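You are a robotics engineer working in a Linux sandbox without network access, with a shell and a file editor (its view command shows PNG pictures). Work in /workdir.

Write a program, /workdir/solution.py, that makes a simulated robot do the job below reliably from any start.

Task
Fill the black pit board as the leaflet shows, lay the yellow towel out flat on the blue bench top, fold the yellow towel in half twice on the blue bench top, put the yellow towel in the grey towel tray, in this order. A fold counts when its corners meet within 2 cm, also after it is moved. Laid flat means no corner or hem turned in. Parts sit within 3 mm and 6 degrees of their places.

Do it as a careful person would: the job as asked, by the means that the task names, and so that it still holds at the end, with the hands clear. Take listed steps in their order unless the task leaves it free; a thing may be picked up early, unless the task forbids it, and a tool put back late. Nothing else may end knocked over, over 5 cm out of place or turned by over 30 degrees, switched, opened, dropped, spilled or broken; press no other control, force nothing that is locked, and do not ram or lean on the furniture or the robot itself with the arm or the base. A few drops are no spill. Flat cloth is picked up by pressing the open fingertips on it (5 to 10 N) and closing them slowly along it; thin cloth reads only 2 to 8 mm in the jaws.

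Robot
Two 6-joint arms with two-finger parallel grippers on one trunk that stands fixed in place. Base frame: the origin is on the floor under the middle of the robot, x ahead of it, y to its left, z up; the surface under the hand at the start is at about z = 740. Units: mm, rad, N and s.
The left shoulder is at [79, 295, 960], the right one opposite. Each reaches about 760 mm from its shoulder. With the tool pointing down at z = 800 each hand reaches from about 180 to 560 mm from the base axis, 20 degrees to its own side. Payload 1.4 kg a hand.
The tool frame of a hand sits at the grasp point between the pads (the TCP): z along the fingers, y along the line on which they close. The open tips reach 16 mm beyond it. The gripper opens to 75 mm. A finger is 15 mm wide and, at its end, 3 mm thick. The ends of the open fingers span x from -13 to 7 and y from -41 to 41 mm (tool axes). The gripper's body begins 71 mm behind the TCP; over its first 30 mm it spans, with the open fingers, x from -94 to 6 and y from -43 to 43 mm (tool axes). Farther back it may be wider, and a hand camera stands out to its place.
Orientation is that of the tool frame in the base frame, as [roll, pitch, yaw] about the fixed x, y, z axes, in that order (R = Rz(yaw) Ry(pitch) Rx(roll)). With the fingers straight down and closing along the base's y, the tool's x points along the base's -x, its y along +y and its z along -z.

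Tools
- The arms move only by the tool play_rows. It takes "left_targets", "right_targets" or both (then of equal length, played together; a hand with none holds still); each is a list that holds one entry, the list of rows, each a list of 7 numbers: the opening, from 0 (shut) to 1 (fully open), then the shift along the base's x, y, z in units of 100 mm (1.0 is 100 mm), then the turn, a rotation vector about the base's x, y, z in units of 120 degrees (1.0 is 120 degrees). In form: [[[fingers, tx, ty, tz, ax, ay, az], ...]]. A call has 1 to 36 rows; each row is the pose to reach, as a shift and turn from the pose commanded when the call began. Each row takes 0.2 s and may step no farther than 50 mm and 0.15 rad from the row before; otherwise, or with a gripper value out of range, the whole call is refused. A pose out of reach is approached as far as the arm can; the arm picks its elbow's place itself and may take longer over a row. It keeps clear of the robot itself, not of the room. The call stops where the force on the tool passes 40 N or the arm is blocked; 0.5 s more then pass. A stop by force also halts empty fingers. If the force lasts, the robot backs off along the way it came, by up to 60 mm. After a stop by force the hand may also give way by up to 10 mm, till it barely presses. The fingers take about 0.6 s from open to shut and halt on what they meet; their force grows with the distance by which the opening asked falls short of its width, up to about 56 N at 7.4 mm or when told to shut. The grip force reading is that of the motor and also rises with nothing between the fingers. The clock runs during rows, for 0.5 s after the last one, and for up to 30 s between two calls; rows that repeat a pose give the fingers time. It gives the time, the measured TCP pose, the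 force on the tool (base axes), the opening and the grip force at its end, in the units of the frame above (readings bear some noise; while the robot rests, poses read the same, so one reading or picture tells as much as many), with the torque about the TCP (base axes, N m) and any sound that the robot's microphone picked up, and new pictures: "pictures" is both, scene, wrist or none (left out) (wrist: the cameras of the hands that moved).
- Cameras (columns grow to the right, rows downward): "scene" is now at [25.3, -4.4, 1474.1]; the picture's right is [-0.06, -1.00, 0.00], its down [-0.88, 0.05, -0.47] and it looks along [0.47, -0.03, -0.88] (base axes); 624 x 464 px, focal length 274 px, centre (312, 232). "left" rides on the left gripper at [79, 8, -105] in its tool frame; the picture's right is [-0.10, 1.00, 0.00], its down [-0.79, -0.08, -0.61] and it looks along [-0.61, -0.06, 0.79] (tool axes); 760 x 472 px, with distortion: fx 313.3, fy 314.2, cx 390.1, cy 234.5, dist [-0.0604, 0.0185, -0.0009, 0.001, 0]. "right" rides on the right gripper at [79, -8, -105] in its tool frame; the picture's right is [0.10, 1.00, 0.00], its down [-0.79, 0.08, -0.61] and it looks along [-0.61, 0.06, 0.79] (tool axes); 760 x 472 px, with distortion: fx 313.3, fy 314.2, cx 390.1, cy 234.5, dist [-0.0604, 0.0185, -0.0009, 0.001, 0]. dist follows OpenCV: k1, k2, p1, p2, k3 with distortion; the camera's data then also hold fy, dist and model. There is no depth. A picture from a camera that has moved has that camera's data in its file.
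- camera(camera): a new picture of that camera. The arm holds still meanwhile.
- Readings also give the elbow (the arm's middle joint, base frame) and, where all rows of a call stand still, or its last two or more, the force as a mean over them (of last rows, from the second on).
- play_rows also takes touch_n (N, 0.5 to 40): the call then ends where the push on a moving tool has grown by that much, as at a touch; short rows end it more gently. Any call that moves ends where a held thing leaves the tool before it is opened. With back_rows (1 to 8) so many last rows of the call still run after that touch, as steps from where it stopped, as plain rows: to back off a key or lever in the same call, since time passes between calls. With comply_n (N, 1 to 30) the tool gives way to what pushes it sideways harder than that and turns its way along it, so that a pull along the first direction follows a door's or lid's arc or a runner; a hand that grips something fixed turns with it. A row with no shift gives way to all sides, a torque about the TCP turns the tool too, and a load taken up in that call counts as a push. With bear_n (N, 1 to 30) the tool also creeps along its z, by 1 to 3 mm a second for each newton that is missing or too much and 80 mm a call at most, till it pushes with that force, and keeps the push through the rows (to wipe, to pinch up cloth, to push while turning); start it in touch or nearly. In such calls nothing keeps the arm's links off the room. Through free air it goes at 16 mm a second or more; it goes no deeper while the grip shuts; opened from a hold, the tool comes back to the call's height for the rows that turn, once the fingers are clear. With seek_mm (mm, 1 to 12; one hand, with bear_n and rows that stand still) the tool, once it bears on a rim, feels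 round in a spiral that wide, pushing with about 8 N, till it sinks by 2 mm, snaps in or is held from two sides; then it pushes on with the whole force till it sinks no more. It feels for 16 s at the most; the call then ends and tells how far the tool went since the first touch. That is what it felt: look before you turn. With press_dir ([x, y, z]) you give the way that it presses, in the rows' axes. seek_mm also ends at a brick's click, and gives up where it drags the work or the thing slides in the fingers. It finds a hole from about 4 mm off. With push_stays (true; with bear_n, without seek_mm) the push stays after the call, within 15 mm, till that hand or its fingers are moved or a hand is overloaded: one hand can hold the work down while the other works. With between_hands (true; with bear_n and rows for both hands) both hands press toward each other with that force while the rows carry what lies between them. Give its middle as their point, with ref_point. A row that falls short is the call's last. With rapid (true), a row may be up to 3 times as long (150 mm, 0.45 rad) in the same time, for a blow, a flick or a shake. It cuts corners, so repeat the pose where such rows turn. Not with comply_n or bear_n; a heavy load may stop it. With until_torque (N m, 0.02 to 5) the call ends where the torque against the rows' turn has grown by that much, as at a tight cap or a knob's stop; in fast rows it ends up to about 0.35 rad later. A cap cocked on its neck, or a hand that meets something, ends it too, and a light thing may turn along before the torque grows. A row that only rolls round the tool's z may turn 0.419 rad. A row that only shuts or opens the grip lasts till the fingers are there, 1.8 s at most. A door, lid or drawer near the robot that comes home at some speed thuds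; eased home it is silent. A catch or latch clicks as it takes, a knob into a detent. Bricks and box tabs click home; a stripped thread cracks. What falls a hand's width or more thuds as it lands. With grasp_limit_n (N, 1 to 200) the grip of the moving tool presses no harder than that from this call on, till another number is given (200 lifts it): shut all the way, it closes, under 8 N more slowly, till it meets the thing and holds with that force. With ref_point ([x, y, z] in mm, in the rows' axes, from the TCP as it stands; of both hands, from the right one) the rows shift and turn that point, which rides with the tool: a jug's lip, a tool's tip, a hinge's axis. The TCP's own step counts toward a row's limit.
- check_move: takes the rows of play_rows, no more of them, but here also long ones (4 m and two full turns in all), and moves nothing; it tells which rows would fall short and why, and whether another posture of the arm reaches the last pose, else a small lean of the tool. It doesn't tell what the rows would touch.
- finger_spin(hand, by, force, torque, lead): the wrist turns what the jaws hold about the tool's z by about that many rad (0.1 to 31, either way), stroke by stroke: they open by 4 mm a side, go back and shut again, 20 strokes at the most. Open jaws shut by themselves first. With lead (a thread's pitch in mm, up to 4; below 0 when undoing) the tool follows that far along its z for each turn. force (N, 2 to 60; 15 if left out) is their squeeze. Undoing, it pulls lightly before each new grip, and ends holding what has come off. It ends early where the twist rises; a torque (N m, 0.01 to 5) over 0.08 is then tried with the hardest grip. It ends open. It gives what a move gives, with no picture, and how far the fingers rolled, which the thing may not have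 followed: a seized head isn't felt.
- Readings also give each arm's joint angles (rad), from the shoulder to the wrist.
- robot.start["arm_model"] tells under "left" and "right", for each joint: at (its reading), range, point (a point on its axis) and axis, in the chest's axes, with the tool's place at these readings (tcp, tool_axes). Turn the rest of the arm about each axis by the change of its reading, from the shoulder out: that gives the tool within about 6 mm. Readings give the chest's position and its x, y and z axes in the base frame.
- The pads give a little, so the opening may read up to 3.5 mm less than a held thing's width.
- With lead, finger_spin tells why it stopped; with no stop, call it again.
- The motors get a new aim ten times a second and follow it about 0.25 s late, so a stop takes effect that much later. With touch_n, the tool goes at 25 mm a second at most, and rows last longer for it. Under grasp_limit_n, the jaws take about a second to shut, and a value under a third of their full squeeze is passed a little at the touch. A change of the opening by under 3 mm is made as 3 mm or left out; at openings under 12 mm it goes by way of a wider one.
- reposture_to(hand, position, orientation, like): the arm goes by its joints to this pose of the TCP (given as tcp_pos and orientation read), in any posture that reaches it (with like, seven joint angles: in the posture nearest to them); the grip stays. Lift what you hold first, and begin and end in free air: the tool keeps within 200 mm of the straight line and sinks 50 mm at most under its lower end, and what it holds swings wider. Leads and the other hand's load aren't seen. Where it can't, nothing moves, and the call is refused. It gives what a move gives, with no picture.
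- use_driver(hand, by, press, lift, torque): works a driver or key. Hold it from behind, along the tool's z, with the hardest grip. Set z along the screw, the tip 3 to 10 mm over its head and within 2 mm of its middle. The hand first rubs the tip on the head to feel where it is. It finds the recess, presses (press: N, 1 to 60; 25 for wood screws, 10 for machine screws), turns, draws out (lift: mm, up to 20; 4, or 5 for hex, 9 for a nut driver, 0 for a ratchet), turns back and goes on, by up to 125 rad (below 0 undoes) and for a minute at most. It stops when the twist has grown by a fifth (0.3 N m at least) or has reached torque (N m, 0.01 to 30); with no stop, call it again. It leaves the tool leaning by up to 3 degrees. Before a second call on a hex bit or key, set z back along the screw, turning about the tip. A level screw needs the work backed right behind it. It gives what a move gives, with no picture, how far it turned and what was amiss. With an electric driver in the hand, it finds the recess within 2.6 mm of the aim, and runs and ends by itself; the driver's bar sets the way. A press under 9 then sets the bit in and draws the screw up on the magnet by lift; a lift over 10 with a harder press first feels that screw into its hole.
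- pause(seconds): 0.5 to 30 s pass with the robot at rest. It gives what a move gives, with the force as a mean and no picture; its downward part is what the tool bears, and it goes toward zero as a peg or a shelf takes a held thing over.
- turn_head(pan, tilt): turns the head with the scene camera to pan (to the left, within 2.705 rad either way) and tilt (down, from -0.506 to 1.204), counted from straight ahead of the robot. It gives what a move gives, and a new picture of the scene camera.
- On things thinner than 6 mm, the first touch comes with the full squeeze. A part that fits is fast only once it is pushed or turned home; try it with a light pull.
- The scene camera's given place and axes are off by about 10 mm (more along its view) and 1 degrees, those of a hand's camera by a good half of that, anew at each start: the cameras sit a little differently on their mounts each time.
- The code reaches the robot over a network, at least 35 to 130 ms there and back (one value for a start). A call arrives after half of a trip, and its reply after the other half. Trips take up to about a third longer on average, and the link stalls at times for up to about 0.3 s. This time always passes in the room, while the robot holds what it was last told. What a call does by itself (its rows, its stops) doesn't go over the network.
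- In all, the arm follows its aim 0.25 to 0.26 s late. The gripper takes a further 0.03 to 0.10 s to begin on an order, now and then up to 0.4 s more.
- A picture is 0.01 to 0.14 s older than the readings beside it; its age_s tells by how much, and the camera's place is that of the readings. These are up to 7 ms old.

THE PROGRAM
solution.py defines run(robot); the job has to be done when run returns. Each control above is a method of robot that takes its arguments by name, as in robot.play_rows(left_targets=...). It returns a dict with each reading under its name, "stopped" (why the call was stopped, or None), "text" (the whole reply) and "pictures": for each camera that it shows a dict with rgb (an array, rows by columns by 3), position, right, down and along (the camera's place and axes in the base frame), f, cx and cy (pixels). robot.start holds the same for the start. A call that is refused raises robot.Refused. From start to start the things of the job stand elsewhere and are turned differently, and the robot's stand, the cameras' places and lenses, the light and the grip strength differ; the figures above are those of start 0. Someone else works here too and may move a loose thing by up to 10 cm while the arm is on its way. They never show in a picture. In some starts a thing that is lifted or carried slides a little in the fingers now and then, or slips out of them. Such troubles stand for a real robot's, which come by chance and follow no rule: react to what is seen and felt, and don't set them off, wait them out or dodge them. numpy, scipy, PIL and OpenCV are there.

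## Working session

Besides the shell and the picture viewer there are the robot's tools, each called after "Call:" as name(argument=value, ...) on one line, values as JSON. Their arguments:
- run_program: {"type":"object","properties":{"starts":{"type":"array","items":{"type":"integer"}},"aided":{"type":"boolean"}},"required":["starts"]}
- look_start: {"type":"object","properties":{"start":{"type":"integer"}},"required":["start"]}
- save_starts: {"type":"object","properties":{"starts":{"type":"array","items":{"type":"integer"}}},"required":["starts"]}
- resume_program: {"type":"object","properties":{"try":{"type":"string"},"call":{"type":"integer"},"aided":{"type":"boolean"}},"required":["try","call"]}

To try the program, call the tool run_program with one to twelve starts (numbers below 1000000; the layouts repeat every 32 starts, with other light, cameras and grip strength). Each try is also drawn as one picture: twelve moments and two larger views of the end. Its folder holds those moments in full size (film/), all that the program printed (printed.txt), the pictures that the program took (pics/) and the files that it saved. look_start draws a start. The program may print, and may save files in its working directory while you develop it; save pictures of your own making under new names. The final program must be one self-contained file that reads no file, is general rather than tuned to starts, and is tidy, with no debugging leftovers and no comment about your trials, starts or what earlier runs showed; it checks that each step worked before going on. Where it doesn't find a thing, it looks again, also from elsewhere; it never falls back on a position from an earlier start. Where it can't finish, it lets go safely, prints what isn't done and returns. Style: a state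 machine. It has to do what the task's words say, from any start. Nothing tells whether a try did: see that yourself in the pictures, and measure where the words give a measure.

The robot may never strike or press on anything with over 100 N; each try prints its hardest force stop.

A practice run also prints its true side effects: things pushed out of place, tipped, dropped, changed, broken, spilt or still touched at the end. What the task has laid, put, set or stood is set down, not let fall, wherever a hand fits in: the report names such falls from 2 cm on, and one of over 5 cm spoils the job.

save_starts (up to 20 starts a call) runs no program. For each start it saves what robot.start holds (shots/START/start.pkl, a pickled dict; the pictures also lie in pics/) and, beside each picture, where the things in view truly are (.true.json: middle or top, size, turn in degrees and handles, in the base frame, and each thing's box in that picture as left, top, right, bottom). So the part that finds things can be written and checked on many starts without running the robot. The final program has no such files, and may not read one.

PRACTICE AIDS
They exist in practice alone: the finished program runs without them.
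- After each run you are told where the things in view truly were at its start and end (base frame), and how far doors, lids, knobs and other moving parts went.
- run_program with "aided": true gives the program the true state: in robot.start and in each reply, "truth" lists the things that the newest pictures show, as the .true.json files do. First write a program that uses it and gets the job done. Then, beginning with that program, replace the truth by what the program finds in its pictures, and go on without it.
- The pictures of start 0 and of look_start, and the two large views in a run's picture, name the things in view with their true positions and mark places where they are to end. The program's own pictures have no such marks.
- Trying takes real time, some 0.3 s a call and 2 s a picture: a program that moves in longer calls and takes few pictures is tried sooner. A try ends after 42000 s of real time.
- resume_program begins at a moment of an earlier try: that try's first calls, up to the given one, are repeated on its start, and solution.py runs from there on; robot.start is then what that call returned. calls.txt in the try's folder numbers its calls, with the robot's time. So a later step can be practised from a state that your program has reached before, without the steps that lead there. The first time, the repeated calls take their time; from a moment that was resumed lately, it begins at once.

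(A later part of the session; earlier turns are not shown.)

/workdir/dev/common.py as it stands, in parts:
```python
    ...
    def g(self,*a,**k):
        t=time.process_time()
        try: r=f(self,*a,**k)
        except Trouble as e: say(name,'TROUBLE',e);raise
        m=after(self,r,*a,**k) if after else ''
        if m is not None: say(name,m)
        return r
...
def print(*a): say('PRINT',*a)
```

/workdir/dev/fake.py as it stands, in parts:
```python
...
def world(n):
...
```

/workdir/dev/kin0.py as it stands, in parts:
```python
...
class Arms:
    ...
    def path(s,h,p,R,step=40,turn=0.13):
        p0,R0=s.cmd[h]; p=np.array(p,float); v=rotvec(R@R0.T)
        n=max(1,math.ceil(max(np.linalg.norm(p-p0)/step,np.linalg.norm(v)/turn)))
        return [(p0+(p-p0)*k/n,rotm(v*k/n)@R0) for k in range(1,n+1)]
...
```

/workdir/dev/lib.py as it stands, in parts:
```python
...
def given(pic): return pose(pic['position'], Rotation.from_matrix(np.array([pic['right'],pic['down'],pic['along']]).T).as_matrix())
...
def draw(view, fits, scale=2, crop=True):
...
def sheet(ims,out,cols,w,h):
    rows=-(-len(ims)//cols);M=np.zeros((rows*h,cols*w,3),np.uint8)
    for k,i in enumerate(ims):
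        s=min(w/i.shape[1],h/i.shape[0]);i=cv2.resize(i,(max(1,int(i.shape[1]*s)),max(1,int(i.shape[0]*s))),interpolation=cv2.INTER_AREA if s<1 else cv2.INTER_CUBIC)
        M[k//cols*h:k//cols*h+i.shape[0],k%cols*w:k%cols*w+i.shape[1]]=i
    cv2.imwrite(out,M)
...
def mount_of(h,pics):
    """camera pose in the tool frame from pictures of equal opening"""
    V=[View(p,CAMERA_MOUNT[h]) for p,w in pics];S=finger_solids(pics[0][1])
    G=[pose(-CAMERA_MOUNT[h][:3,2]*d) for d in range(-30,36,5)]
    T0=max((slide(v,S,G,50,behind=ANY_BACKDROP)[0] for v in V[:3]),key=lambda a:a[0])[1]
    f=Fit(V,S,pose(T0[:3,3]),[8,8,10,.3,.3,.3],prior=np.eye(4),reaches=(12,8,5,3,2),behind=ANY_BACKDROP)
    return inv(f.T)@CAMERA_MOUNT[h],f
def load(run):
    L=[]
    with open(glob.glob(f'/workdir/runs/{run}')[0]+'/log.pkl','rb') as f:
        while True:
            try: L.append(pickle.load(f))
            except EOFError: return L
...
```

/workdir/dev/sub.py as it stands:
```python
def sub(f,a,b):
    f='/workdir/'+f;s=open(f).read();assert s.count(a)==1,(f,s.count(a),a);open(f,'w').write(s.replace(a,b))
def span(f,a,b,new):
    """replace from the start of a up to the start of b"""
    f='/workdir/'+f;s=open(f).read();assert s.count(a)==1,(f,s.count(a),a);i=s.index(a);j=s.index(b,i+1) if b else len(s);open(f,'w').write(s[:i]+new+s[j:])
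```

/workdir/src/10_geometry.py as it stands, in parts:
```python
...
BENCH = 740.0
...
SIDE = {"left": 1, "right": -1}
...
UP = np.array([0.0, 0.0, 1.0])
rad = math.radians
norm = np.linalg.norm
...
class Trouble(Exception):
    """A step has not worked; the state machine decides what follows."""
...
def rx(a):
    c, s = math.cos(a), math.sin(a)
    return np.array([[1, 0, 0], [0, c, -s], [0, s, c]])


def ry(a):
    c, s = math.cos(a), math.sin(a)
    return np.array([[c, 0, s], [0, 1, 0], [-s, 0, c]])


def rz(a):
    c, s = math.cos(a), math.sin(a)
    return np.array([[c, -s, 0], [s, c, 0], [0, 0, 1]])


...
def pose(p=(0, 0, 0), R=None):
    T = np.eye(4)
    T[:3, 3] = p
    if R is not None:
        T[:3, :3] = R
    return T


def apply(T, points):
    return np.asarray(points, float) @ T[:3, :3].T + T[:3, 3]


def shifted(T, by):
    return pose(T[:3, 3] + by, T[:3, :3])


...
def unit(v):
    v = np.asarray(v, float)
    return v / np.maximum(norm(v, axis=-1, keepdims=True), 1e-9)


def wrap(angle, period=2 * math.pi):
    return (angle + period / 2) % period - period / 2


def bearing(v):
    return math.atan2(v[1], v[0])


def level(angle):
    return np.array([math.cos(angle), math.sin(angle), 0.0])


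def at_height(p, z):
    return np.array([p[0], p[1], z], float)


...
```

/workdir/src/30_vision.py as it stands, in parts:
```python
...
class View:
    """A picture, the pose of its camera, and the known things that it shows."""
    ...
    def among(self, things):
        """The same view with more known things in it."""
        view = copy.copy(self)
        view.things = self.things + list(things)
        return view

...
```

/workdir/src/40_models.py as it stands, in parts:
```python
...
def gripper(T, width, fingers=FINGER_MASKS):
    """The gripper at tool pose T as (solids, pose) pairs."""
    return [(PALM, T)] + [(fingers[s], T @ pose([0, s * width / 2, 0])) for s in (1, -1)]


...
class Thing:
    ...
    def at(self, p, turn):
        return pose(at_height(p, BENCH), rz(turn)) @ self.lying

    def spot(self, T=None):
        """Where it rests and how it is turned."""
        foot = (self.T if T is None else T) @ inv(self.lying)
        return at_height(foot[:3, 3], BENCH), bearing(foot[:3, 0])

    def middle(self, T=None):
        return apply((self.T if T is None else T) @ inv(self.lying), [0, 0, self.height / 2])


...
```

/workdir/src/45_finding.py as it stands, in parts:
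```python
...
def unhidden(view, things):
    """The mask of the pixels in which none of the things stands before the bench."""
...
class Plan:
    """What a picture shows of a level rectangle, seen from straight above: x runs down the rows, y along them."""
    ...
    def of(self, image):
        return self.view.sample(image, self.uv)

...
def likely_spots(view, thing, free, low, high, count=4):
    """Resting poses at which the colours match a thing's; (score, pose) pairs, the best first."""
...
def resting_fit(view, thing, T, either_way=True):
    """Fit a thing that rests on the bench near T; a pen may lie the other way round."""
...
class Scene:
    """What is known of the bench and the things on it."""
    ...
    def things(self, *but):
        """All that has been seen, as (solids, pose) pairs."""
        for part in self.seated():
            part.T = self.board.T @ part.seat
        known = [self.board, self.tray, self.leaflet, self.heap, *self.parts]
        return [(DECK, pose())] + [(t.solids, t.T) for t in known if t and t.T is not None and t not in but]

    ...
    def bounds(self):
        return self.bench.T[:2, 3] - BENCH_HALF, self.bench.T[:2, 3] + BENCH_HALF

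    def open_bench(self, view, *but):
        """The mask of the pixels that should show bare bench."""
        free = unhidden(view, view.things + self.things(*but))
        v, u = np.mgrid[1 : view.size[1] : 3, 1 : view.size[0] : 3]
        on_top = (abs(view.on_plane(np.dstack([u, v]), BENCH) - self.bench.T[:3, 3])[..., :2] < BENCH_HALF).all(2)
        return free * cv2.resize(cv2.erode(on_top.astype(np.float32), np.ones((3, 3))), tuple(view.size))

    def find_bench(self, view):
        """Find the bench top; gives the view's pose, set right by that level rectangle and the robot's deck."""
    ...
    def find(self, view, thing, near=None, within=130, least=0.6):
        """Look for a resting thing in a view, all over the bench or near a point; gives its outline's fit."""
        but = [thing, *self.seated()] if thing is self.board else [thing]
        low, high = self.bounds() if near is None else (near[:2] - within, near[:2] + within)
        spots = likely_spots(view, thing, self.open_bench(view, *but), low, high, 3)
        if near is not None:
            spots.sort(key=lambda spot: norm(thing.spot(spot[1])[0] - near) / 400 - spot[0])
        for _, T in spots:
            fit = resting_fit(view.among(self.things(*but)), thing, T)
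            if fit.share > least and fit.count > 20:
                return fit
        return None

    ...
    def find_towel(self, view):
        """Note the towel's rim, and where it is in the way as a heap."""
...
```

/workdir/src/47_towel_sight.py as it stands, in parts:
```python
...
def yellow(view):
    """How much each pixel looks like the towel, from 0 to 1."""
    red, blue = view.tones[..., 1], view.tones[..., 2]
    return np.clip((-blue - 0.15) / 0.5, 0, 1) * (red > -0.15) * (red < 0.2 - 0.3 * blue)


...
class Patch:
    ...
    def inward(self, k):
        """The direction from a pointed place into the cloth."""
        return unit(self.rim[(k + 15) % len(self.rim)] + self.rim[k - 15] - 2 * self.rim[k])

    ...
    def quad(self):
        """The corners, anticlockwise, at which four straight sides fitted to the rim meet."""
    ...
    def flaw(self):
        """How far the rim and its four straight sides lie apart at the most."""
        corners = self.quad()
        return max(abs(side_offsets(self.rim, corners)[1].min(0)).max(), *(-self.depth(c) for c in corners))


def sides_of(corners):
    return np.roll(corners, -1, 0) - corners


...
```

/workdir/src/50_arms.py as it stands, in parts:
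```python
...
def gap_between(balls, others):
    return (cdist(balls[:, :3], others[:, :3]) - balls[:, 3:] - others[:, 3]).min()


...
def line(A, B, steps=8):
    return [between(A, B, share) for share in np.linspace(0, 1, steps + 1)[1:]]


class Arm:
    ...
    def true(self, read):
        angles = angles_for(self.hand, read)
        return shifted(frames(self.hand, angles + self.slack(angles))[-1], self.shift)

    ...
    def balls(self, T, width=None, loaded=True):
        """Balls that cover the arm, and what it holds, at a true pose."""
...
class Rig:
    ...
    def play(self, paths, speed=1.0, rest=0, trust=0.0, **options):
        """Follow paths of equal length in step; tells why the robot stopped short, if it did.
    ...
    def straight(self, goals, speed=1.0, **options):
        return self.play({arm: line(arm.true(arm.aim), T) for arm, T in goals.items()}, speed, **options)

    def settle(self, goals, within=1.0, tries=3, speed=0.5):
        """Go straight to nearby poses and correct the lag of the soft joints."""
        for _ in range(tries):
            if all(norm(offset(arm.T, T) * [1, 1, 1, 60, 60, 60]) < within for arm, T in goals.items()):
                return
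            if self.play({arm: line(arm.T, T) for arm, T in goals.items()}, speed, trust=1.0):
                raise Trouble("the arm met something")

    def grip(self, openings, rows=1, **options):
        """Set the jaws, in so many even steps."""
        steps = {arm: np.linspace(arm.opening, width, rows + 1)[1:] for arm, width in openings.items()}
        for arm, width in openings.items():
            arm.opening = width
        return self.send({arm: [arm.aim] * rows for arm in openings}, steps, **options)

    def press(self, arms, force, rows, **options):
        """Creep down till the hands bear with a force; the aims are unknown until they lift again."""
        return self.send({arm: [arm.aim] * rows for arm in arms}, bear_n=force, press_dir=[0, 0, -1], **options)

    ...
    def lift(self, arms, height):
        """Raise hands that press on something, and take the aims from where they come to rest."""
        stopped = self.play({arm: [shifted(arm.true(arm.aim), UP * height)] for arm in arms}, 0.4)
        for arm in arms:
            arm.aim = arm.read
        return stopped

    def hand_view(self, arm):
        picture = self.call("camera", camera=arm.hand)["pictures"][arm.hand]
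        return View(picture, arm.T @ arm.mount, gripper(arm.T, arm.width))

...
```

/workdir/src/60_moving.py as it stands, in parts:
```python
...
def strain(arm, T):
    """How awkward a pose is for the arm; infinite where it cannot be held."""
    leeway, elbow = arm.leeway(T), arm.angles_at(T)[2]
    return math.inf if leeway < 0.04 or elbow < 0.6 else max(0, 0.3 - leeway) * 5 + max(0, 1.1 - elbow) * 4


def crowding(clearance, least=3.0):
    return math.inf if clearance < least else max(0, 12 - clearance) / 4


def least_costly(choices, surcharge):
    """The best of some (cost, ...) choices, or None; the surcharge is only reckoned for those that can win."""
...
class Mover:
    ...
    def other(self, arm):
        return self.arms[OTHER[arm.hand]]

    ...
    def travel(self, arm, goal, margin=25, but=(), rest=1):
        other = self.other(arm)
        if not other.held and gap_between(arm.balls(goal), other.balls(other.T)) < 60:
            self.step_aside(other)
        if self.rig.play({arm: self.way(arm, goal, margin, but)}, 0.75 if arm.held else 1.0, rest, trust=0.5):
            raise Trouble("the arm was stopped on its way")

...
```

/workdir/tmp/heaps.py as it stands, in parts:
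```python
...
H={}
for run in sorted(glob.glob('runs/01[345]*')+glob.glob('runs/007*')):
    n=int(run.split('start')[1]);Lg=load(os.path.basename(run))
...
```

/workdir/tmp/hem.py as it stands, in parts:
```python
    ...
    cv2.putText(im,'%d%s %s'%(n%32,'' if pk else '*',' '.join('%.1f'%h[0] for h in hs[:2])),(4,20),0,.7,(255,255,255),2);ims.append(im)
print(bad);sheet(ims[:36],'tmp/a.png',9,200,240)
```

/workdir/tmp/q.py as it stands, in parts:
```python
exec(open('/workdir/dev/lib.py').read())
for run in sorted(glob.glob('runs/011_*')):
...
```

```bash
cd /workdir; cat > src/75_strokes.py <<'E'
# ---------------------------------------------------------------- strokes: pinching the cloth and carrying it

PINCH_LEANS = (-30, -15, 0, 15, 25, 35, 42)
PINCH_STYLES = np.array(list(itertools.product(range(-90, 91, 10), PINCH_LEANS, [0])))
CARRY_STYLES = np.array(list(itertools.product(range(-60, 61, 12), (*PINCH_LEANS, 52, 65), range(-45, 46, 15))))

Stop = collections.namedtuple("Stop", "point heading")
Manner = collections.namedtuple("Manner", "opening lean skew twist")
Manner.__doc__ = "How to pinch: the opening, the best lean, and how far the hand may be turned at first and later."
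Route = collections.namedtuple("Route", "cost poses")


def tips_at(point, heading, lean, roll=0.0):
    """The tool pose that has the foremost edge of the fingertips at a point."""
    turn = rz(heading) @ rx(roll) @ ry(math.pi - lean)
    return pose(point, turn) @ pose([-6.5 * np.clip(lean / rad(15), -0.85, 1), 0, -16.2])


def tips_of(arm):
    return apply(arm.T, [0, 0, 16.2])


class Ground:
    """A map of how far each spot of the bench top lies from things, from the edges and from the head's blind zone."""

    CELL, LOW = 3.0, np.array([100.0, -900.0])

    def __init__(self, scene, things):
        x, y = np.mgrid[0:300, 0:600] * self.CELL + self.LOW[:, None, None]
        low, high = scene.bounds()
        free = ((x > max(low[0] - 6, 180)) & (x < high[0]) & (y > low[1]) & (y < high[1])).astype(np.uint8)
        for solids, T in things:
            cells = self.cells(apply(T, np.vstack([solid.points for solid in solids])))
            cv2.fillConvexPoly(free, cv2.convexHull(cells[:, ::-1].astype(np.int32)), 0)
        self.map = self.CELL * (cv2.distanceTransform(free, cv2.DIST_L2, 5) - cv2.distanceTransform(1 - free, cv2.DIST_L2, 5))

    def cells(self, points):
        return np.clip(((points[..., :2] - self.LOW) / self.CELL).round().astype(int), 0, [299, 599])

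    def room(self, middles, turn, length, width):
        """The least clearance round rectangles whose length lies along a direction."""
        share = np.linspace(-0.5, 0.5, 16)
        rim = np.array([(s * length, e * width, 0) for a in share for b in (-0.5, 0.5) for s, e in ((a, b), (b, a))])
        cells = self.cells(np.asarray(middles)[..., None, :] + rim @ rz(turn).T)
        return self.map[cells[..., 0], cells[..., 1]].min(-1)


class Stroker:
    """Finds hand poses for the stops of a stroke, and makes the stroke."""

    def __init__(self, mover):
        self.mover, self.rig, self.scene, self.arms = mover, mover.rig, mover.scene, mover.arms
        self.pinching = []

    def route(self, arm, stops, manner, mate=None, but=()):
        """The cheapest Route of an arm through some stops, clear of the other arm's balls at each; or None."""
        clearance, best = self.mover.room(arm, self.scene.heap, *but, other=False), None

        def pose_at(k, style):
            return tips_at(stops[k].point, stops[k].heading + rad(style[0]), rad(style[1]), rad(style[2]))

        def awkwardness(k, style):
            T, width = pose_at(k, style), 25 if k else manner.opening
            poses = [T] if k else [T, shifted(T, UP * 45)]
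            cost = max(strain(arm, P) for P in poses)
            if cost == math.inf:
                return cost
            apart = gap_between(arm.balls(T, width), mate[k]) if mate else math.inf
            return cost + crowding(min(apart, *(clearance(P, width, True) for P in poses)) - 5)

        def cheapest(k, styles, costs):
            return least_costly(zip(costs, styles), lambda choice: awkwardness(k, choice[1]))

        for side in (0, 180):
            styles = PINCH_STYLES[abs(PINCH_STYLES[:, 0]) <= manner.skew]
            steps = [cheapest(0, styles + [side, 0, 0], abs(styles - [0, manner.lean, 0]) @ [1 / manner.skew, 0.03, 0])]
            twists = CARRY_STYLES[abs(CARRY_STYLES[:, 0]) <= manner.twist]
            while steps[-1] and len(steps) < len(stops):
                styles = twists + [steps[0][1][0], 0, 0]
                costs = (norm(styles - steps[-1][1], axis=1) / 40) ** 2 + abs(twists) @ [0.3 / manner.twist, 0, 0.006]
                steps.append(cheapest(len(steps), styles, costs))
            if steps[-1]:
                cost = steps[0][0] + sum(step[0] for step in steps[1:]) / 3
                if not best or cost < best.cost:
                    best = Route(cost, [pose_at(k, step[1]) for k, step in enumerate(steps)])
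        return best

    def plan(self, strokes, manner, but=()):
        """(cost, {arm: poses}) for one or two arms and their stops, or None."""
        cost, paths, mate = 0.0, {}, None
        for arm, stops in strokes.items():
            route = self.route(arm, stops, manner, mate, but)
            if not route:
                return None
            cost, paths[arm] = cost + route.cost, route.poses
            mate = [arm.balls(T, manner.opening) for T in route.poses]
        return cost, paths

    def displacement(self, arm, point, reach):
        """How far the towel's rim round a point lies from where the head saw it, by the hand's picture; or None."""
        view, slack, cell = self.rig.hand_view(arm), 10, 2.5
        plan = Plan(view, point - reach, point + reach, BENCH + 4, cell)
        free = unhidden(view, view.things + gripper(self.mover.other(arm).T, self.mover.other(arm).width))
        valid = ((plan.of(free) > 0.5) & plan.seen).astype(np.float32)
        seen = plan.of(yellow(view).astype(np.float32)) > 0.5
        expected = np.zeros(np.array(valid.shape) + 2 * slack, np.float32)
        cells = (self.scene.towel.rim[:, :2] - plan.low) / cell + slack
        cv2.fillPoly(expected, [(cells[:, ::-1] * 16).round().astype(np.int32)], 1, shift=4)
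        wrong = cv2.matchTemplate(expected, valid * (1 - 2 * seen).astype(np.float32), cv2.TM_CCORR) + (valid * seen).sum()
        shifts = -cell * (np.moveaxis(np.indices(wrong.shape), 0, 2) - slack)
        k = np.unravel_index((wrong + 0.1 * (shifts**2).sum(2)).argmin(), wrong.shape)
        return np.r_[shifts[k], 0], wrong[k] / (valid.sum() + 100)

    def pinch(self, paths, manner, reach):
        """Pinch the towel at the first pose of each path and raise it a little."""
        goals = {arm: path[0] for arm, path in paths.items()}
        for arm, T in goals.items():
            arm.opening = manner.opening
            self.mover.travel(arm, shifted(T, UP * 45), margin=18, but=(self.scene.heap,))
        for arm, T in goals.items():
            shift, mismatch = self.displacement(arm, T[:3, 3], reach)
            if norm(shift) > 20 or mismatch > 0.25:
                raise Trouble("the towel is not where it was seen")
        for height in (20, 12):
            self.rig.settle({arm: shifted(T, UP * height) for arm, T in goals.items()}, tries=1)
        self.pinching = list(goals)
        self.rig.press(goals, 5, 5)
        self.rig.grip({arm: 0 for arm in goals}, 2, bear_n=5, press_dir=[0, 0, -1])
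        self.rig.lift(goals, 35)
        if any(arm.width < 1.5 for arm in goals):
            raise Trouble("a hand has missed the towel")

    def carry(self, paths, speed=0.5, rest=0):
        """Follow paths in step, by straight lines."""
        lines = {arm: [T for A, B in zip([arm.T] + path, path) for T in line(A, B, 4)] for arm, path in paths.items()}
        if self.rig.play(lines, speed, rest, trust=0.7) or any(arm.width < 1.5 for arm in paths):
            raise Trouble("the towel has slipped or caught on something")

    def release(self, opening=30):
        arms, self.pinching = self.pinching, []
        self.rig.grip({arm: opening for arm in arms}, 2)
        self.rig.straight({arm: shifted(arm.T, UP * 60) for arm in arms}, 0.5)
E
cat > src/80_towel.py <<'E'
# ---------------------------------------------------------------- handling the towel

CORNER = Manner(opening=40, lean=30, skew=90, twist=60)
WALL = Manner(opening=36, lean=10, skew=5, twist=6)
CORNER_INSET = 20.0
LAYING = ((340, 298), (290, 272), (200, 200), (90, 95), (25, 32), (0, 14))

Place = collections.namedtuple("Place", "cost middle turn")


def square(middle, turn, side=SHEET):
    """A square's corners, anticlockwise from the near left one."""
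    return middle + side / 2 * np.array([[-1, 1, 0], [-1, -1, 0], [1, -1, 0], [1, 1, 0]]) @ rz(turn).T


def is_flat(towel):
    sides = norm(sides_of(towel.quad()), axis=1)
    return towel.area > 0.955 * SHEET**2 and towel.flaw() < 12 and abs(sides - SHEET).max() < 18


class Folder:
    """Spreads the towel, folds it and puts it in the tray."""

    def __init__(self, mover):
        self.mover, self.rig, self.scene, self.arms = mover, mover.rig, mover.scene, mover.arms
        self.stroker = Stroker(mover)
        self.tray_shift = np.zeros(3)

    def ground(self, tray_shift=(0, 0, 0)):
        tray = self.scene.tray
        return Ground(self.scene, self.scene.things(self.scene.heap, tray) + [(tray.solids, shifted(tray.T, tray_shift))])

    def places(self, ground):
        """Places with room for the spread towel, the best first."""
        middles = np.array([[x, y, BENCH] for x in range(345, 500, 10) for y in range(-250, 251, 10)], float)
        found = []
        for turn in np.radians(range(-30, 31, 10)):
            room = ground.room(middles, turn, SHEET, SHEET)
            runway = ground.room(middles + 50 * level(turn), turn, SHEET, SHEET)
            costs = abs(middles - [400, 0, BENCH]) @ [0.01, 0.006, 0] + abs(turn) * 2
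            costs += np.maximum(0, 35 - room) / 10 + np.maximum(0, 10 - runway) / 40
            found += [Place(cost, middle, turn) for cost, middle in zip(costs[room > 14], middles[room > 14])]
        distinct = []
        for place in sorted(found, key=lambda place: place.cost):
            if len(distinct) < 8 and all(norm(place.middle - p.middle) + 100 * abs(place.turn - p.turn) > 35 for p in distinct):
                distinct.append(place)
        return distinct

    def choose_place(self, ground):
        """The best place at which the arms can also fold the towel, or None."""

        def folding(place):
            plan = self.plan_fold(square(place[1], place[2]), 1)
            return plan[0] / 2 if plan else math.inf

        best = least_costly(self.places(ground), folding)
        return best and Place(*best)

    def plan_tray_slide(self, shift):
        """The plan for sliding the tray by one of its walls, or None."""
        tray, plans = self.scene.tray, []
        for k, half in enumerate((111.5, 106.5, 111.5, 106.5)):
            outward = tray.spot()[1] + k * math.pi / 2
            point = tray.spot()[0] + half * level(outward) + UP * 9
            stops = [Stop(point + share * shift, outward + math.pi / 2) for share in (0, 0.5, 1)]
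            plans += [self.stroker.plan({arm: stops}, WALL, (tray,)) for arm in self.arms.values()]
        return min(filter(None, plans), key=lambda plan: plan[0], default=None)

    def make_room(self):
        """The best place for the spread towel; where there is none, the tray has to make way for a while."""
        tray, choices = self.scene.tray, []
        others = Ground(self.scene, self.scene.things(tray))
        for shift in [np.array([x, y, 0.0]) for x in (0, 30, 60) for y in range(0, -121, -30)]:
            if not shift.any() or others.room(tray.spot()[0] + shift, tray.spot()[1], 226, 216) > 0:
                places = self.places(self.ground(shift))
                choices += [(p.cost + 1.5 * shift.any() + abs(shift) @ [0.02, 0.008, 0], shift) for p in places[:1]]
        for _, shift in sorted(choices, key=lambda choice: choice[0]):
            place = self.choose_place(self.ground(shift))
            if place and (not shift.any() or self.plan_tray_slide(shift)):
                return place, shift
        raise Trouble("there is no room to spread the towel")

    def slide_tray(self, shift):
        """Take the tray by a wall and slide it over the bench."""
        tray, plan = self.scene.tray, self.plan_tray_slide(shift)
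        if not plan:
            raise Trouble("the tray is out of reach")
        ((arm, path),) = plan[1].items()
        arm.opening = WALL.opening
        self.mover.travel(arm, shifted(path[0], UP * 45), margin=20)
        for height in (22, 6, 0):
            self.rig.settle({arm: shifted(path[0], UP * height)}, tries=1, speed=0.3)
        self.rig.grip({arm: 0}, grasp_limit_n=200)
        if arm.width > 0.8:
            self.rig.straight({arm: shifted(arm.true(arm.aim), shift)}, 0.25, rest=1)
            self.tray_shift, tray.T = self.tray_shift + shift, shifted(tray.T, shift)
        self.rig.grip({arm: 24})
        self.rig.straight({arm: shifted(arm.T, UP * 60)}, 0.5)

    def plan_spread(self, left, right, place):
        """The plan for taking two tips of the rim, letting the towel hang and drawing it out on its place."""
        towel = self.scene.towel
        points = [towel.rim[k] + CORNER_INSET * towel.inward(k) + UP * 2 for k in (left, right)]
        start, chord = np.mean(points, axis=0), points[1] - points[0]
        swing, taut = wrap(place.turn - math.pi / 2 - bearing(chord)), SHEET / 2 - 20
        near = place.middle - (SHEET / 2 - CORNER_INSET) * level(place.turn)
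        laying = [near + back * level(place.turn) + UP * z for back, z in LAYING]
        half = min(norm(chord) / 2, taut)
        keys = [(start, 0, norm(chord) / 2), (start + UP * 110, 0, half)]
        keys += [(at_height((start + laying[0]) / 2, BENCH + 230), swing / 2, (half + taut) / 2 - 8)]
        keys += [(middle, swing, taut) for middle in laying]
        strokes = {}
        for hand, k in (("left", left), ("right", right)):
            across = SIDE[hand] * -unit(chord)
            strokes[self.arms[hand]] = [Stop(m + h * rz(a) @ across, bearing(towel.inward(k)) + a) for m, a, h in keys]
        plan = abs(swing) < rad(125) and self.stroker.plan(strokes, CORNER)
        return plan and (plan[0] + abs(swing), plan[1])

    def spread(self, place):
        """Lay the towel out by two corners of a hem; tells whether any were within reach."""
        hems = self.scene.towel.hems()
        for doubt, a, b in hems[:4]:
            plans = [self.plan_spread(*ends, place) for ends in ((a, b), (b, a)) if doubt < hems[0][0] + 1.5]
            if any(plans):
                paths = min(filter(None, plans), key=lambda plan: plan[0])[1]
                self.stroker.pinch(paths, CORNER, 45)
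                self.stroker.carry({arm: path[1:4] for arm, path in paths.items()}, 0.6, rest=2)
                self.stroker.carry({arm: path[4:] for arm, path in paths.items()})
                self.stroker.release(40)
                return True
        return False

    def drag(self, tips, goals):
        """Pull the towel by one of some (cost, index) tips of its rim to one of the points that goals gives for it."""
        towel, choices = self.scene.towel, []
        for (cost, k), arm in itertools.product(tips, self.arms.values()):
            start = towel.rim[k] + CORNER_INSET * towel.inward(k) + UP * 2
            for rank, goal in enumerate(goals(start)):
                points = [start, start + UP * 45, (start + goal) / 2 + UP * 55, goal + UP * 40, goal + UP * 14]
                choices.append((cost + rank / 2, {arm: [Stop(point, bearing(towel.inward(k))) for point in points]}))
        best = least_costly(choices, lambda choice: (self.stroker.plan(choice[1], CORNER) or [math.inf])[0])
        if not best:
            raise Trouble("the towel is out of reach")
        paths = self.stroker.plan(best[1], CORNER)[1]
        self.stroker.pinch(paths, CORNER, 45)
        self.stroker.carry({arm: path[1:] for arm, path in paths.items()})
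        self.stroker.release()

    def draw_near(self, place):
        """Pull the towel by a hem's nearer end to the near side of its place."""
        towel = self.scene.towel
        ends = [min(hem[1:], key=lambda k: towel.rim[k, 0]) for hem in towel.hems()[:1]]
        tips = [(norm(towel.rim[k] - place.middle + [150, 0, 0]) / 50 + 8 * (k not in ends), k) for k in towel.tips()]
        goals = [place.middle + rz(place.turn) @ [-115, y, 0] for y in (70, 30, -10)]
        self.drag(tips, lambda start: goals)
E
cat > dev/lab_fold.py <<'E'
METHOD={1:'M',2:'M'};TUNE={}
def _fold_strokes(self,quad,k,nth):
    m=METHOD[nth];p0,p1,q1,q0=(quad[(k+i)%4] for i in range(4));w=norm(p1-p0);z=2 if nth==1 else 7
    inset=45 if m=='M' else 30
    lines=[]
    for share in ((inset/w,1-inset/w) if nth==1 else (0.5,)):
        a,b=p0+share*(p1-p0),q0+share*(q1-q0);n=unit(b-a);Ln=norm(b-a);hd=bearing(n)+(0 if m=='X' else math.pi/2)
        if m=='M':
            keys=[(0,0),(-45,95),(-100,165),(-50,143),(-5,128),(40,98),(80,55),(105,20),(125,14)] if nth==1 else [(0,0),(-70,100),(-160,175),(-90,150),(-20,125),(40,92),(85,50),(110,22),(130,16)]
            lines.append([Stop((a+b)/2+n*s+UP*(h+z),hd) for s,h in keys])
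        else:
            s0,s1=(14,Ln-45) if m=='C' else (12,Ln-45)
            keys=[(s0,0)]+[((s0+s1)/2-(s1-s0)/2*math.cos(t),95*math.sin(t)+14*t/math.pi) for t in np.radians([35,70,110,145,180])]
            lines.append([Stop(a+n*s+UP*(h+z),hd) for s,h in keys])
    return lines
def _manner(nth): return Manner(40 if nth==1 else 50,20,10,12)
def plan_fold(self,quad,nth):
    plans=[];A=list(self.arms.values());sides=norm(sides_of(quad),axis=1)
    for k in range(4):
        if nth==2 and sides[k]>sides.mean(): continue
        lines=_fold_strokes(self,quad,k,nth)
        if nth==1:
            if abs(lines[0][0].point[1]-lines[1][0].point[1])<100: continue
            lines.sort(key=lambda l:-l[0].point[1]);options=[dict(zip(A,lines))]
        else: options=[{a:lines[0]} for a in A]
        for o in options:
            p=self.stroker.plan(o,_manner(nth))
            if p: plans.append((p[0]+(2*unit(lines[0][-1].point-lines[0][0].point)[1] if nth==2 else 0),p[1],k))
    return min(plans,key=lambda p:p[0],default=None)
Folder.plan_fold=plan_fold
E
cat > tmp/plan.py <<'E'
exec(open('/workdir/dev/fake.py').read());exec(open('/workdir/dev/lab_fold.py').read())
H=pickle.load(open('/workdir/tmp/heaps.pkl','rb'));METHOD[1]=sys.argv[1][0];METHOD[2]=sys.argv[1][1]
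def full(n):
    M=world(n);S=M.scene;used=[]
    for p in S.parts:
        s=[q for q in p.seats if not any(norm(q-u)<1 for u in used)][0];used.append(s);p.seat=pose(s)
    if S.tray.T is None: S.tray.T=S.tray.at({13:[600,-480],29:[560,-480]}[n],0)
    p,t,pk,T=max([h for k,h in H.items() if k%32==n],key=lambda h:h[2]);S.find_towel(View(p,T))
    S.towel.rim+= [*(np.array(t['own_corners'][1][:2])-S.towel.rim[cdist(S.towel.rim[:,:2],[t['own_corners'][1][:2]]).argmin(),:2]),0]
    return M
def style(T):
    h=bearing(np.cross(T[:3,1],UP));return round(math.degrees(h)),round(math.degrees(math.asin(T[:3,2]@level(h))))
if __name__=='__main__':
  for n in map(int,sys.argv[2:] or range(32)):
    M=full(n);F=Folder(M);t0=time.time()
    try: place,shift=F.make_room()
    except Trouble as e: print(n,e);continue
    M.scene.tray.T=shifted(M.scene.tray.T,shift);t1=time.time()-t0
    q=square(place.middle,place.turn);p=F.plan_fold(q,1);_,a,b=M.scene.towel.hems()[0];s=F.plan_spread(a,b,place)
    print(n,'%.0fs'%t1,'%.1f'%place.cost,place.middle[:2].astype(int),round(math.degrees(place.turn)),shift[:2].astype(int) if shift.any() else '','fold %.1f'%p[0],p[2],[style(P[0]) for P in p[1].values()],'spread',s and ('%.1f'%s[0],[style(P[i]) for P in s[1].values() for i in (0,-1)]))
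E
(python tmp/plan.py MM > tmp/o1.txt 2>&1 &  python tmp/plan.py CC > tmp/o2.txt 2>&1; wait); cat tmp/o1.txt; cut -c1-60 tmp/o2.txt | paste - -
```

```text
0 6s 4.0 [405   0] -10 [  0 -60] fold 0.5 0 [(-100, 15), (80, 15)] spread ('4.6', [(-11, 25), (-96, 35), (72, 35), (-48, 15)])
1 1s 2.7 [465  40] 0  fold 0.9 0 [(-90, 15), (90, 15)] spread None
2 1s 1.8 [ 395 -210] 0 [  0 -90] fold 0.6 0 [(-90, 25), (90, 15)] spread ('5.0', [(-42, 42), (-113, 42), (-24, 42), (-71, 42)])
3 1s 0.5 [395  40] 0 [  0 -60] fold 0.3 0 [(-90, 15), (90, 15)] spread ('5.2', [(-33, 25), (-100, 35), (42, 42), (-48, 15)])
4 1s 1.1 [425 -60] 0  fold 0.6 0 [(-90, 15), (90, 15)] spread ('7.3', [(-47, 42), (-116, 42), (11, 42), (-59, 35)])
5 0s 2.9 [465 -40] 0  fold 0.8 0 [(-90, 15), (90, 15)] spread None
6 1s 0.4 [405  30] 0  fold 0.4 0 [(-90, 15), (90, 15)] spread None
7 1s 1.3 [395 -40] -10 [  30 -120] fold 0.5 0 [(-100, 15), (80, 15)] spread ('5.4', [(-17, 25), (-101, 35), (20, 42), (-63, 15)])
8 1s 1.9 [395 -50] 0  fold 0.5 0 [(-90, 15), (90, 15)] spread ('4.5', [(-18, 25), (-85, 42), (65, 35), (-61, 25)])
Traceback (most recent call last):
  File "/workdir/tmp/plan.py", line 15, in <module>
    M=full(n);F=Folder(M);t0=time.time()
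  File "/workdir/tmp/plan.py", line 7, in full
    if S.tray.T is None: S.tray.T=S.tray.at({13:[600,-480],29:[560,-480]}[n],0)
                                            ~~~~~~~~~~~~~~~~~~~~~~~~~~~~~^^^
KeyError: 9
0 4s 6.8 [465 -30] 10 [  0 -90] fold 0.6 0 [(-80, 15), (100,	1 0s 2.6 [465  40] 0  fold 0.6 0 [(-90, 15), (90, 15)] sprea
2 2s 3.2 [ 425 -230] 20 [  0 -90] fold 0.4 0 [(-70, 25), (-7	3 1s 0.4 [395  40] 0 [  0 -60] fold 0.3 0 [(-90, 15), (90, 1
4 1s 1.0 [425 -60] 0  fold 0.4 0 [(-90, 15), (90, 15)] sprea	5 0s 2.8 [465 -40] 0  fold 0.6 0 [(-90, 15), (90, 15)] sprea
6 0s 0.4 [405  30] 0  fold 0.3 0 [(-90, 15), (90, 15)] sprea	7 there is no room to spread the towel
8 1s 1.9 [395 -50] 0  fold 0.4 0 [(-90, 15), (90, 15)] sprea	Traceback (most recent call last):
  File "/workdir/tmp/plan.py", line 15, in <module>	    M=full(n);F=Folder(M);t0=time.time()
  File "/workdir/tmp/plan.py", line 7, in full	    if S.tray.T is None: S.tray.T=S.tray.at({13:[600,-480],2
                                            ~~~~~~~~~~~~~~~~	KeyError: 9
```

```bash
cd /workdir; sed -i 's/{13:\[600,-480\],29:\[560,-480\]}\[n\]/{13:[600,-480],29:[560,-480],9:[640,-280],20:[705,-289]}[n]/' tmp/plan.py; (python tmp/plan.py MM $(seq 9 20) > tmp/o1.txt 2>&1 &  python tmp/plan.py MM $(seq 21 31) > tmp/o2.txt 2>&1; wait); cat tmp/o1.txt tmp/o2.txt | sed -E "s/spread \('([0-9.]+)'.*/spread \1/; s/ +/ /g"
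```

```text
9 1s 0.6 [425 20] 0 fold 0.5 0 [(-90, 15), (90, 15)] spread None
10 1s 0.6 [395 -50] 0 fold 0.4 0 [(-90, 15), (90, 15)] spread 5.8
11 1s 0.6 [385 -40] 0 fold 0.3 0 [(-90, 15), (90, 15)] spread 5.4
12 1s 0.6 [425 -10] 0 [ 0 -60] fold 0.6 0 [(-90, 15), (90, 15)] spread 5.0
13 1s 2.6 [ 425 -190] 0 fold 1.5 2 [(-90, 25), (-90, 15)] spread 7.1
14 1s 1.3 [425 -90] 0 [ 0 -60] fold 0.5 0 [(-90, 15), (90, 15)] spread 3.5
15 1s 0.6 [395 -60] 0 fold 0.4 0 [(-90, 15), (90, 15)] spread 4.6
16 1s 3.4 [ 465 -110] 0 fold 0.9 0 [(-90, 25), (90, 15)] spread None
17 2s 2.8 [ 365 -140] 0 [ 0 -90] fold 0.4 2 [(-90, 15), (90, 15)] spread 3.9
18 0s 0.9 [425 -70] 0 fold 0.5 0 [(-90, 15), (90, 15)] spread None
19 1s 0.2 [395 0] 0 [ 0 -60] fold 0.3 0 [(-90, 15), (90, 15)] spread 9.1
20 1s 1.2 [475 10] 0 fold 0.7 0 [(-90, 15), (90, 15)] spread 5.0
21 1s 0.3 [395 -10] 0 [ 0 -60] fold 0.3 0 [(-90, 15), (90, 15)] spread 4.1
22 10s 4.0 [375 0] -10 [ 0 -60] fold 0.4 0 [(-100, 15), (80, 15)] spread 4.9
23 1s 0.5 [375 0] 0 fold 0.3 0 [(-90, 15), (90, 15)] spread 4.2
24 0s 1.7 [425 180] 0 fold 0.7 0 [(90, 15), (90, 25)] spread None
25 1s 1.5 [355 -10] 0 [ 0 -120] fold 0.3 0 [(-90, 15), (90, 15)] spread 4.2
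26 1s 6.3 [ 375 -250] -10 [ 0 -90] fold 2.7 2 [(-100, 25), (80, 15)] spread 7.2
27 1s 2.0 [425 210] 0 fold 1.0 0 [(90, 15), (90, 35)] spread None
28 0s 1.3 [ 395 -170] 0 fold 0.5 0 [(-90, 25), (90, 15)] spread 5.1
29 1s 1.4 [ 395 -170] 0 fold 0.6 0 [(-90, 25), (90, 15)] spread 5.1
30 1s 1.0 [405 120] 0 fold 0.4 0 [(-90, 15), (90, 15)] spread None
31 1s 2.2 [ 415 -100] 0 fold 0.5 0 [(-90, 15), (90, 15)] spread 9.8
```

```bash
cd /workdir; cat > tmp/tray.py <<'E'
exec(open('/workdir/dev/lib.py').read())
if len(sys.argv)>1: exec(open(sys.argv[1]).read())
if not os.path.exists('tmp/heads.pkl'):
    out=[]
    for run in sorted(glob.glob('runs/007*')+glob.glob('runs/01[345]*')):
        for c,a,r,st in load(os.path.basename(run))[:9]:
            p=r.get('pictures',{}).get('scene')
            if p is not None and r.get('truth') and r['time' if 'time' in r else 'text'] and min(s['T'][2,3] for s in st.values())>1200 and any('tray' in t['name'] for t in r['truth']):
                out.append((run[-3:],p,r['truth']));break
    pickle.dump(out,open('tmp/heads.pkl','wb'))
ims=[];E=[]
for name,p,tr in pickle.load(open('tmp/heads.pkl','rb')):
    S=Scene();v=View(p,given(p));v.T=S.find_bench(v);S.find_towel(v);t=[t for t in tr if 'tray' in t['name']][0]
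    f=S.find(v,S.tray,least=.3)
    if not f: print(name,'none');continue
    q,a=S.tray.spot(f.T);E.append([*(q-t['centre'])[:2],math.degrees(wrap(a-rad(t['yaw']),math.pi)),f.share*100])
    f.edges=[(v,*e[1:]) for e in f.edges];ims.append(draw(v,[f],4))
E=np.array(E);print(E.round().astype(int).tolist());sheet(ims[:8],'tmp/a.png',4,420,340)
E
python tmp/tray.py
```

```text
Traceback (most recent call last):
  File "/workdir/tmp/tray.py", line 16, in <module>
    q,a=S.tray.spot(f.T);E.append([*(q-t['centre'])[:2],math.degrees(wrap(a-rad(t['yaw']),math.pi)),f.share*100])
                                       ~^^^^^^^^^^
KeyError: 'centre'
```

View /workdir/tmp/a.png

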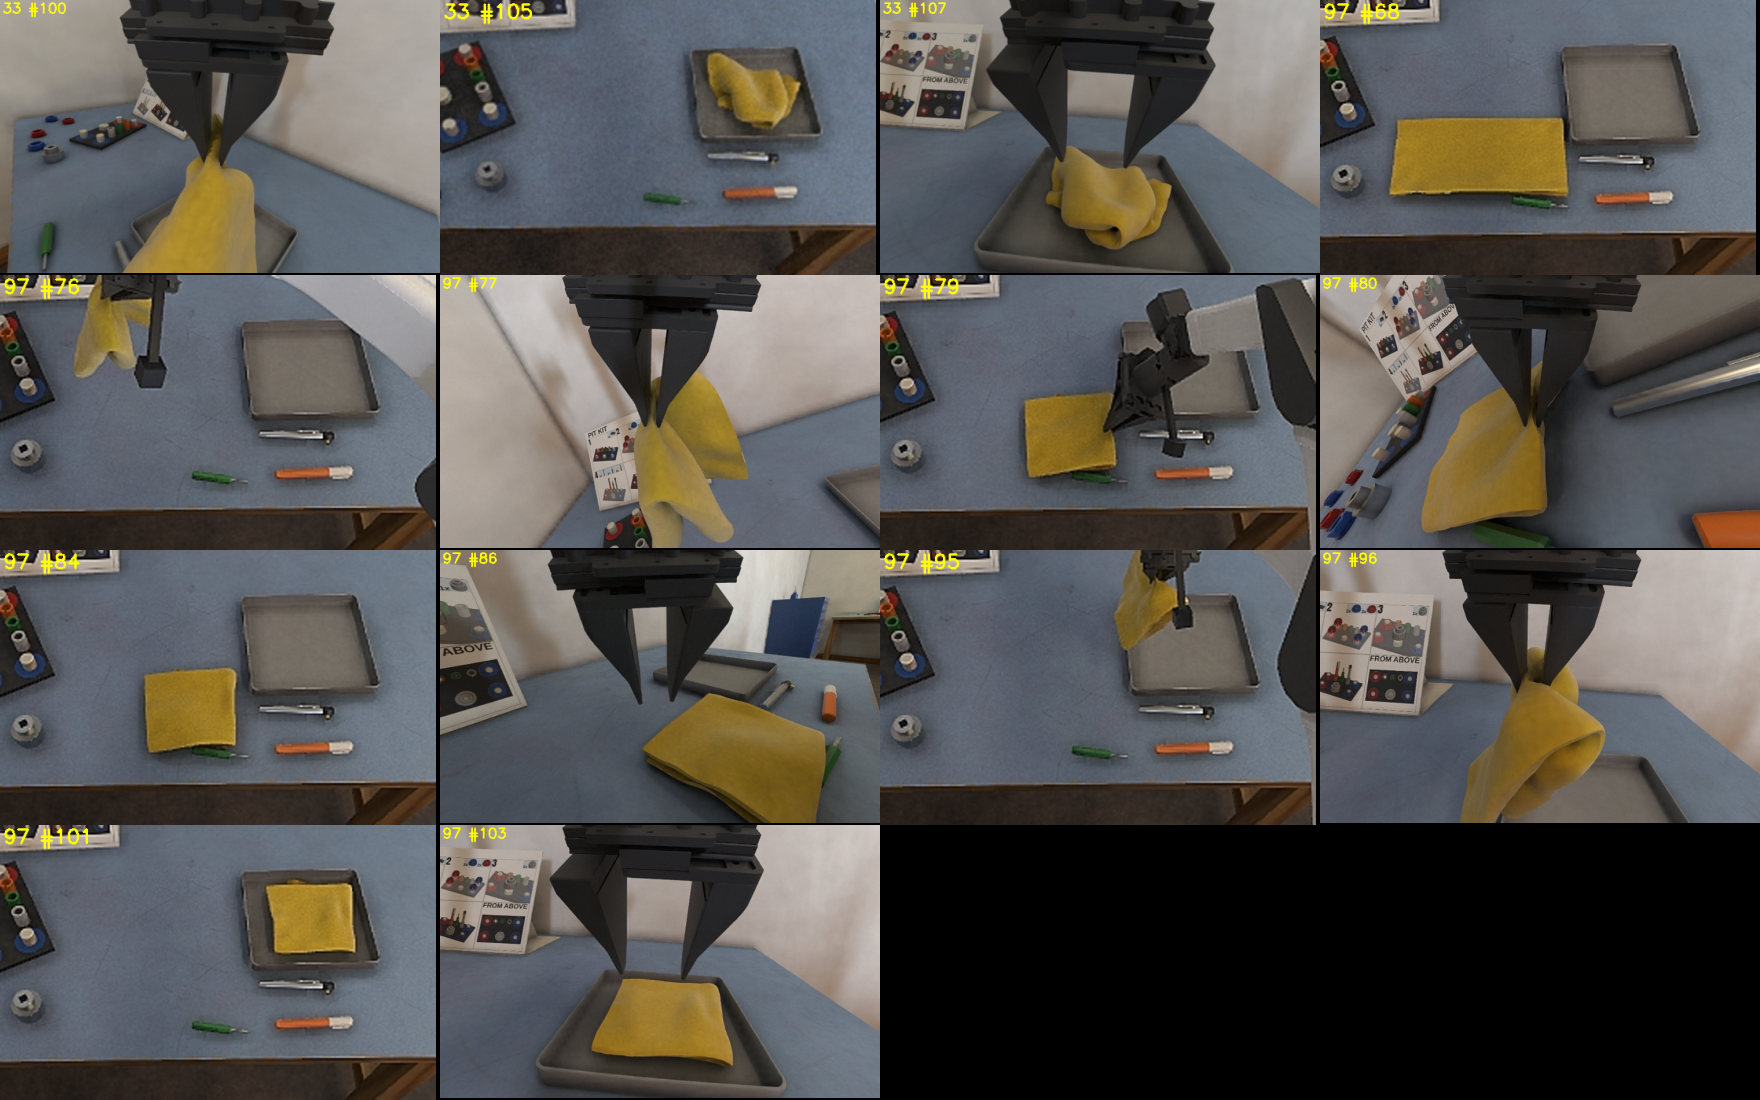

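```bash
cd /workdir; sed -i "s/t=\[t for t in tr if 'tray' in t\['name'\]\]\[0\]/t=[t for t in tr if t['name']=='grey towel tray'][0]/" tmp/tray.py; python tmp/tray.py
```

```text
Traceback (most recent call last):
  File "/workdir/tmp/tray.py", line 13, in <module>
    S=Scene();v=View(p,given(p));v.T=S.find_bench(v);S.find_towel(v);t=[t for t in tr if t['name']=='grey towel tray'][0]
                                                                       ~~~~~~~~~~~~~~~~~~~~~~~~~~~~~~~~~~~~~~~~~~~~~~~^^^
IndexError: list index out of range
```

```bash
cd /workdir; sed -i "s/    S=Scene();v=View(p,given(p))/    if not any(t['name']=='grey towel tray' for t in tr): continue\n    S=Scene();v=View(p,given(p))/; s/sheet(ims\[:8\],'tmp\/a.png',4,420,340)/sheet(ims[:3],'tmp\/a.png',3,420,340)/" tmp/tray.py; python tmp/tray.py
```

```text
[]Traceback (most recent call last):
  File "/workdir/tmp/tray.py", line 19, in <module>
    E=np.array(E);print(E.round().astype(int).tolist());sheet(ims[:3],'tmp/a.png',3,420,340)
                                                        ~~~~~^^^^^^^^^^^^^^^^^^^^^^^^^^^^^^^
  File "<string>", line 22, in sheet
cv2.error: OpenCV(4.12.0) /io/opencv/modules/imgcodecs/src/loadsave.cpp:1146: error: (-215:Assertion failed) !_img.empty() in function 'imwrite'
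```

```bash
cd /workdir; python - <<'E'
import pickle
H=pickle.load(open('tmp/heads.pkl','rb'));print(len(H),[t for t in H[0][2] if 'tray' in t['name']])
E
```

```text
30 [{'name': 'tray', 'top': [479.0, -251.0, 744.0], 'size': [220.0, 210.0], 'yaw': -103.0}]
```

```bash
cd /workdir; sed -i "s/t\['name'\]=='grey towel tray'/t['name']=='tray'/g; s/t\['centre'\]/t['top']/" tmp/tray.py; python tmp/tray.py
```

```text
[[-2, -4, 90, 51], [4, -2, 89, 52], [1, -1, 89, 60], [0, 2, 0, 90], [3, -4, 90, 50], [-4, 9, -89, 77], [4, 2, -89, 76], [-10, -1, 87, 69], [2, 1, 89, 62], [2, 3, 88, 61], [-4, 1, 1, 93], [-2, -2, 90, 69], [-2, -2, 90, 63], [1, 2, 90, 72], [-5, -3, -90, 71], [-4, -3, 90, 70], [-4, 2, 89, 69], [0, -4, 89, 54], [3, -3, 90, 52], [4, 0, 89, 55], [133, 789, 74, 41], [-1, 1, 89, 80], [-4, -3, -90, 68], [0, 19, 0, 97], [0, 3, 90, 71], [4, 5, 90, 51], [5, 3, -90, 51], [4, 1, -89, 74], [0, 4, 90, 51], [-1, -4, 90, 49]]
```

View /workdir/tmp/a.png

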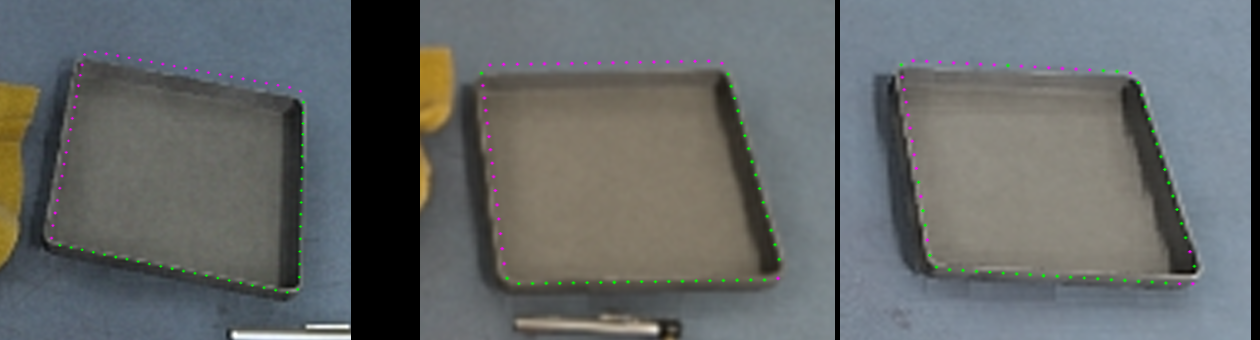

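```bash
cd /workdir; python - <<'E'
exec(open('dev/sub.py').read())
sub('src/45_finding.py','''        for _, T in spots:
            fit = resting_fit(view.among(self.things(*but)), thing, T)
            if fit.share''','''        turns = (0, math.pi / 2) if thing is self.tray else (0,)
        for _, T in spots:
            fits = [resting_fit(view.among(self.things(*but)), thing, T @ pose(R=rz(turn))) for turn in turns]
            fit = max(fits, key=lambda fit: fit.share)
            if fit.share''')
sub('tmp/tray.py',"f=S.find(v,S.tray,least=.3)","f=S.find(v,S.tray,least=.6)")
sub('tmp/tray.py',"print(name,'none')","print(name,'none',t,S.bench.T[:3,3],[(round(s,2),T[:2,3]) for s,T in likely_spots(v,S.tray,S.open_bench(v),*S.bounds())]);cv2.imwrite('tmp/b.png',p['rgb'][...,::-1])")
E
python tmp/tray.py
```

```text
107 none {'name': 'tray', 'top': [545.0, -379.0, 744.0], 'size': [220.0, 210.0], 'yaw': -73.0} [498.71 -18.86 740.  ] [(np.float32(0.72), array([710.13, 426.56])), (np.float32(0.71), array([686.13, 384.56])), (np.float32(0.71), array([758.13, 462.56])), (np.float32(0.7), array([ 554.13, -389.44]))]
[[-6, 1, 0, 97], [-1, 1, -1, 99], [-1, 1, 0, 96], [0, 2, 0, 90], [-1, -1, 0, 97], [-3, 7, 0, 98], [0, 0, 0, 97], [-9, 1, 0, 84], [-2, -1, 0, 99], [-1, 2, 0, 94], [-4, 1, 1, 93], [-1, 1, 1, 91], [-1, 1, 0, 99], [-2, 0, 0, 98], [-2, 1, 0, 76], [-4, -3, 90, 70], [0, 1, 0, 74], [0, 0, 0, 96], [-2, 2, 0, 86], [-1, 1, 0, 96], [-2, 0, 0, 97], [-1, 1, 0, 81], [0, 19, 0, 97], [-3, 0, 0, 95], [0, 0, 0, 96], [0, 1, 0, 94], [0, 0, 1, 97], [-6, 1, 0, 95], [0, 0, 0, 94]]
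```

```bash
cd /workdir; sed -i 's/low, high, 3)$/low, high, 6 if thing is self.tray else 3)/' src/45_finding.py; cat > tmp/tray2.py <<'E'
exec(open('/workdir/dev/lib.py').read())
for name,p,tr in pickle.load(open('tmp/heads.pkl','rb')):
    S=Scene();v=View(p,given(p));T0=v.T;v.T=S.find_bench(v);t=[t for t in tr if t['name']=='tray'][0];b=[t for t in tr if 'board' in t['name']][0]
    f=S.find(v,S.tray,least=.6);g=S.find(v,S.board,least=.5)
    e=(S.tray.spot(f.T)[0]-t['top'])[:2],(S.board.spot(g.T)[0]-b['centre'])[:2]
    if np.abs(e).max()>4.5: print(name,np.round(e).tolist(),(v.T-T0)[:3,3].round(),np.degrees(bearing(T0[:3,2])).round(),np.degrees(np.arcsin(-T0[2,2])).round(),S.bench.T[:2,3],[t['top'] for t in tr if 'bench' in t['name']])
E
python tmp/tray2.py
```

```text
rt0 [[-6.0, 1.0], [-5.0, -0.0]] [-14.   1.  -5.] -0.0 60.0 [542.48  29.64] []
t20 [[-3.0, 7.0], [0.0, 9.0]] [ 2. -4. -6.] -0.0 60.0 [647.39  38.31] [[648.0, 30.0, 740.0]]
t29 [[-9.0, 1.0], [-8.0, 0.0]] [ 0. -7. -1.] -0.0 60.0 [ 539.33 -120.62] []
rt7 [[-4.0, 1.0], [-5.0, -0.0]] [-16.   6.   1.] -0.0 60.0 [542.44  29.  ] [[548.0, 30.0, 740.0]]
132 [[-0.0, 19.0], [-1.0, 17.0]] [ 2.  2. -8.] -0.0 60.0 [597.67 -52.04] [[598.0, -70.0, 740.0]]
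209 [[-6.0, 1.0], [-6.0, -0.0]] [-9.  2. -3.] 0.0 60.0 [ 541.27 -120.91] [[548.0, -120.0, 740.0]]
```

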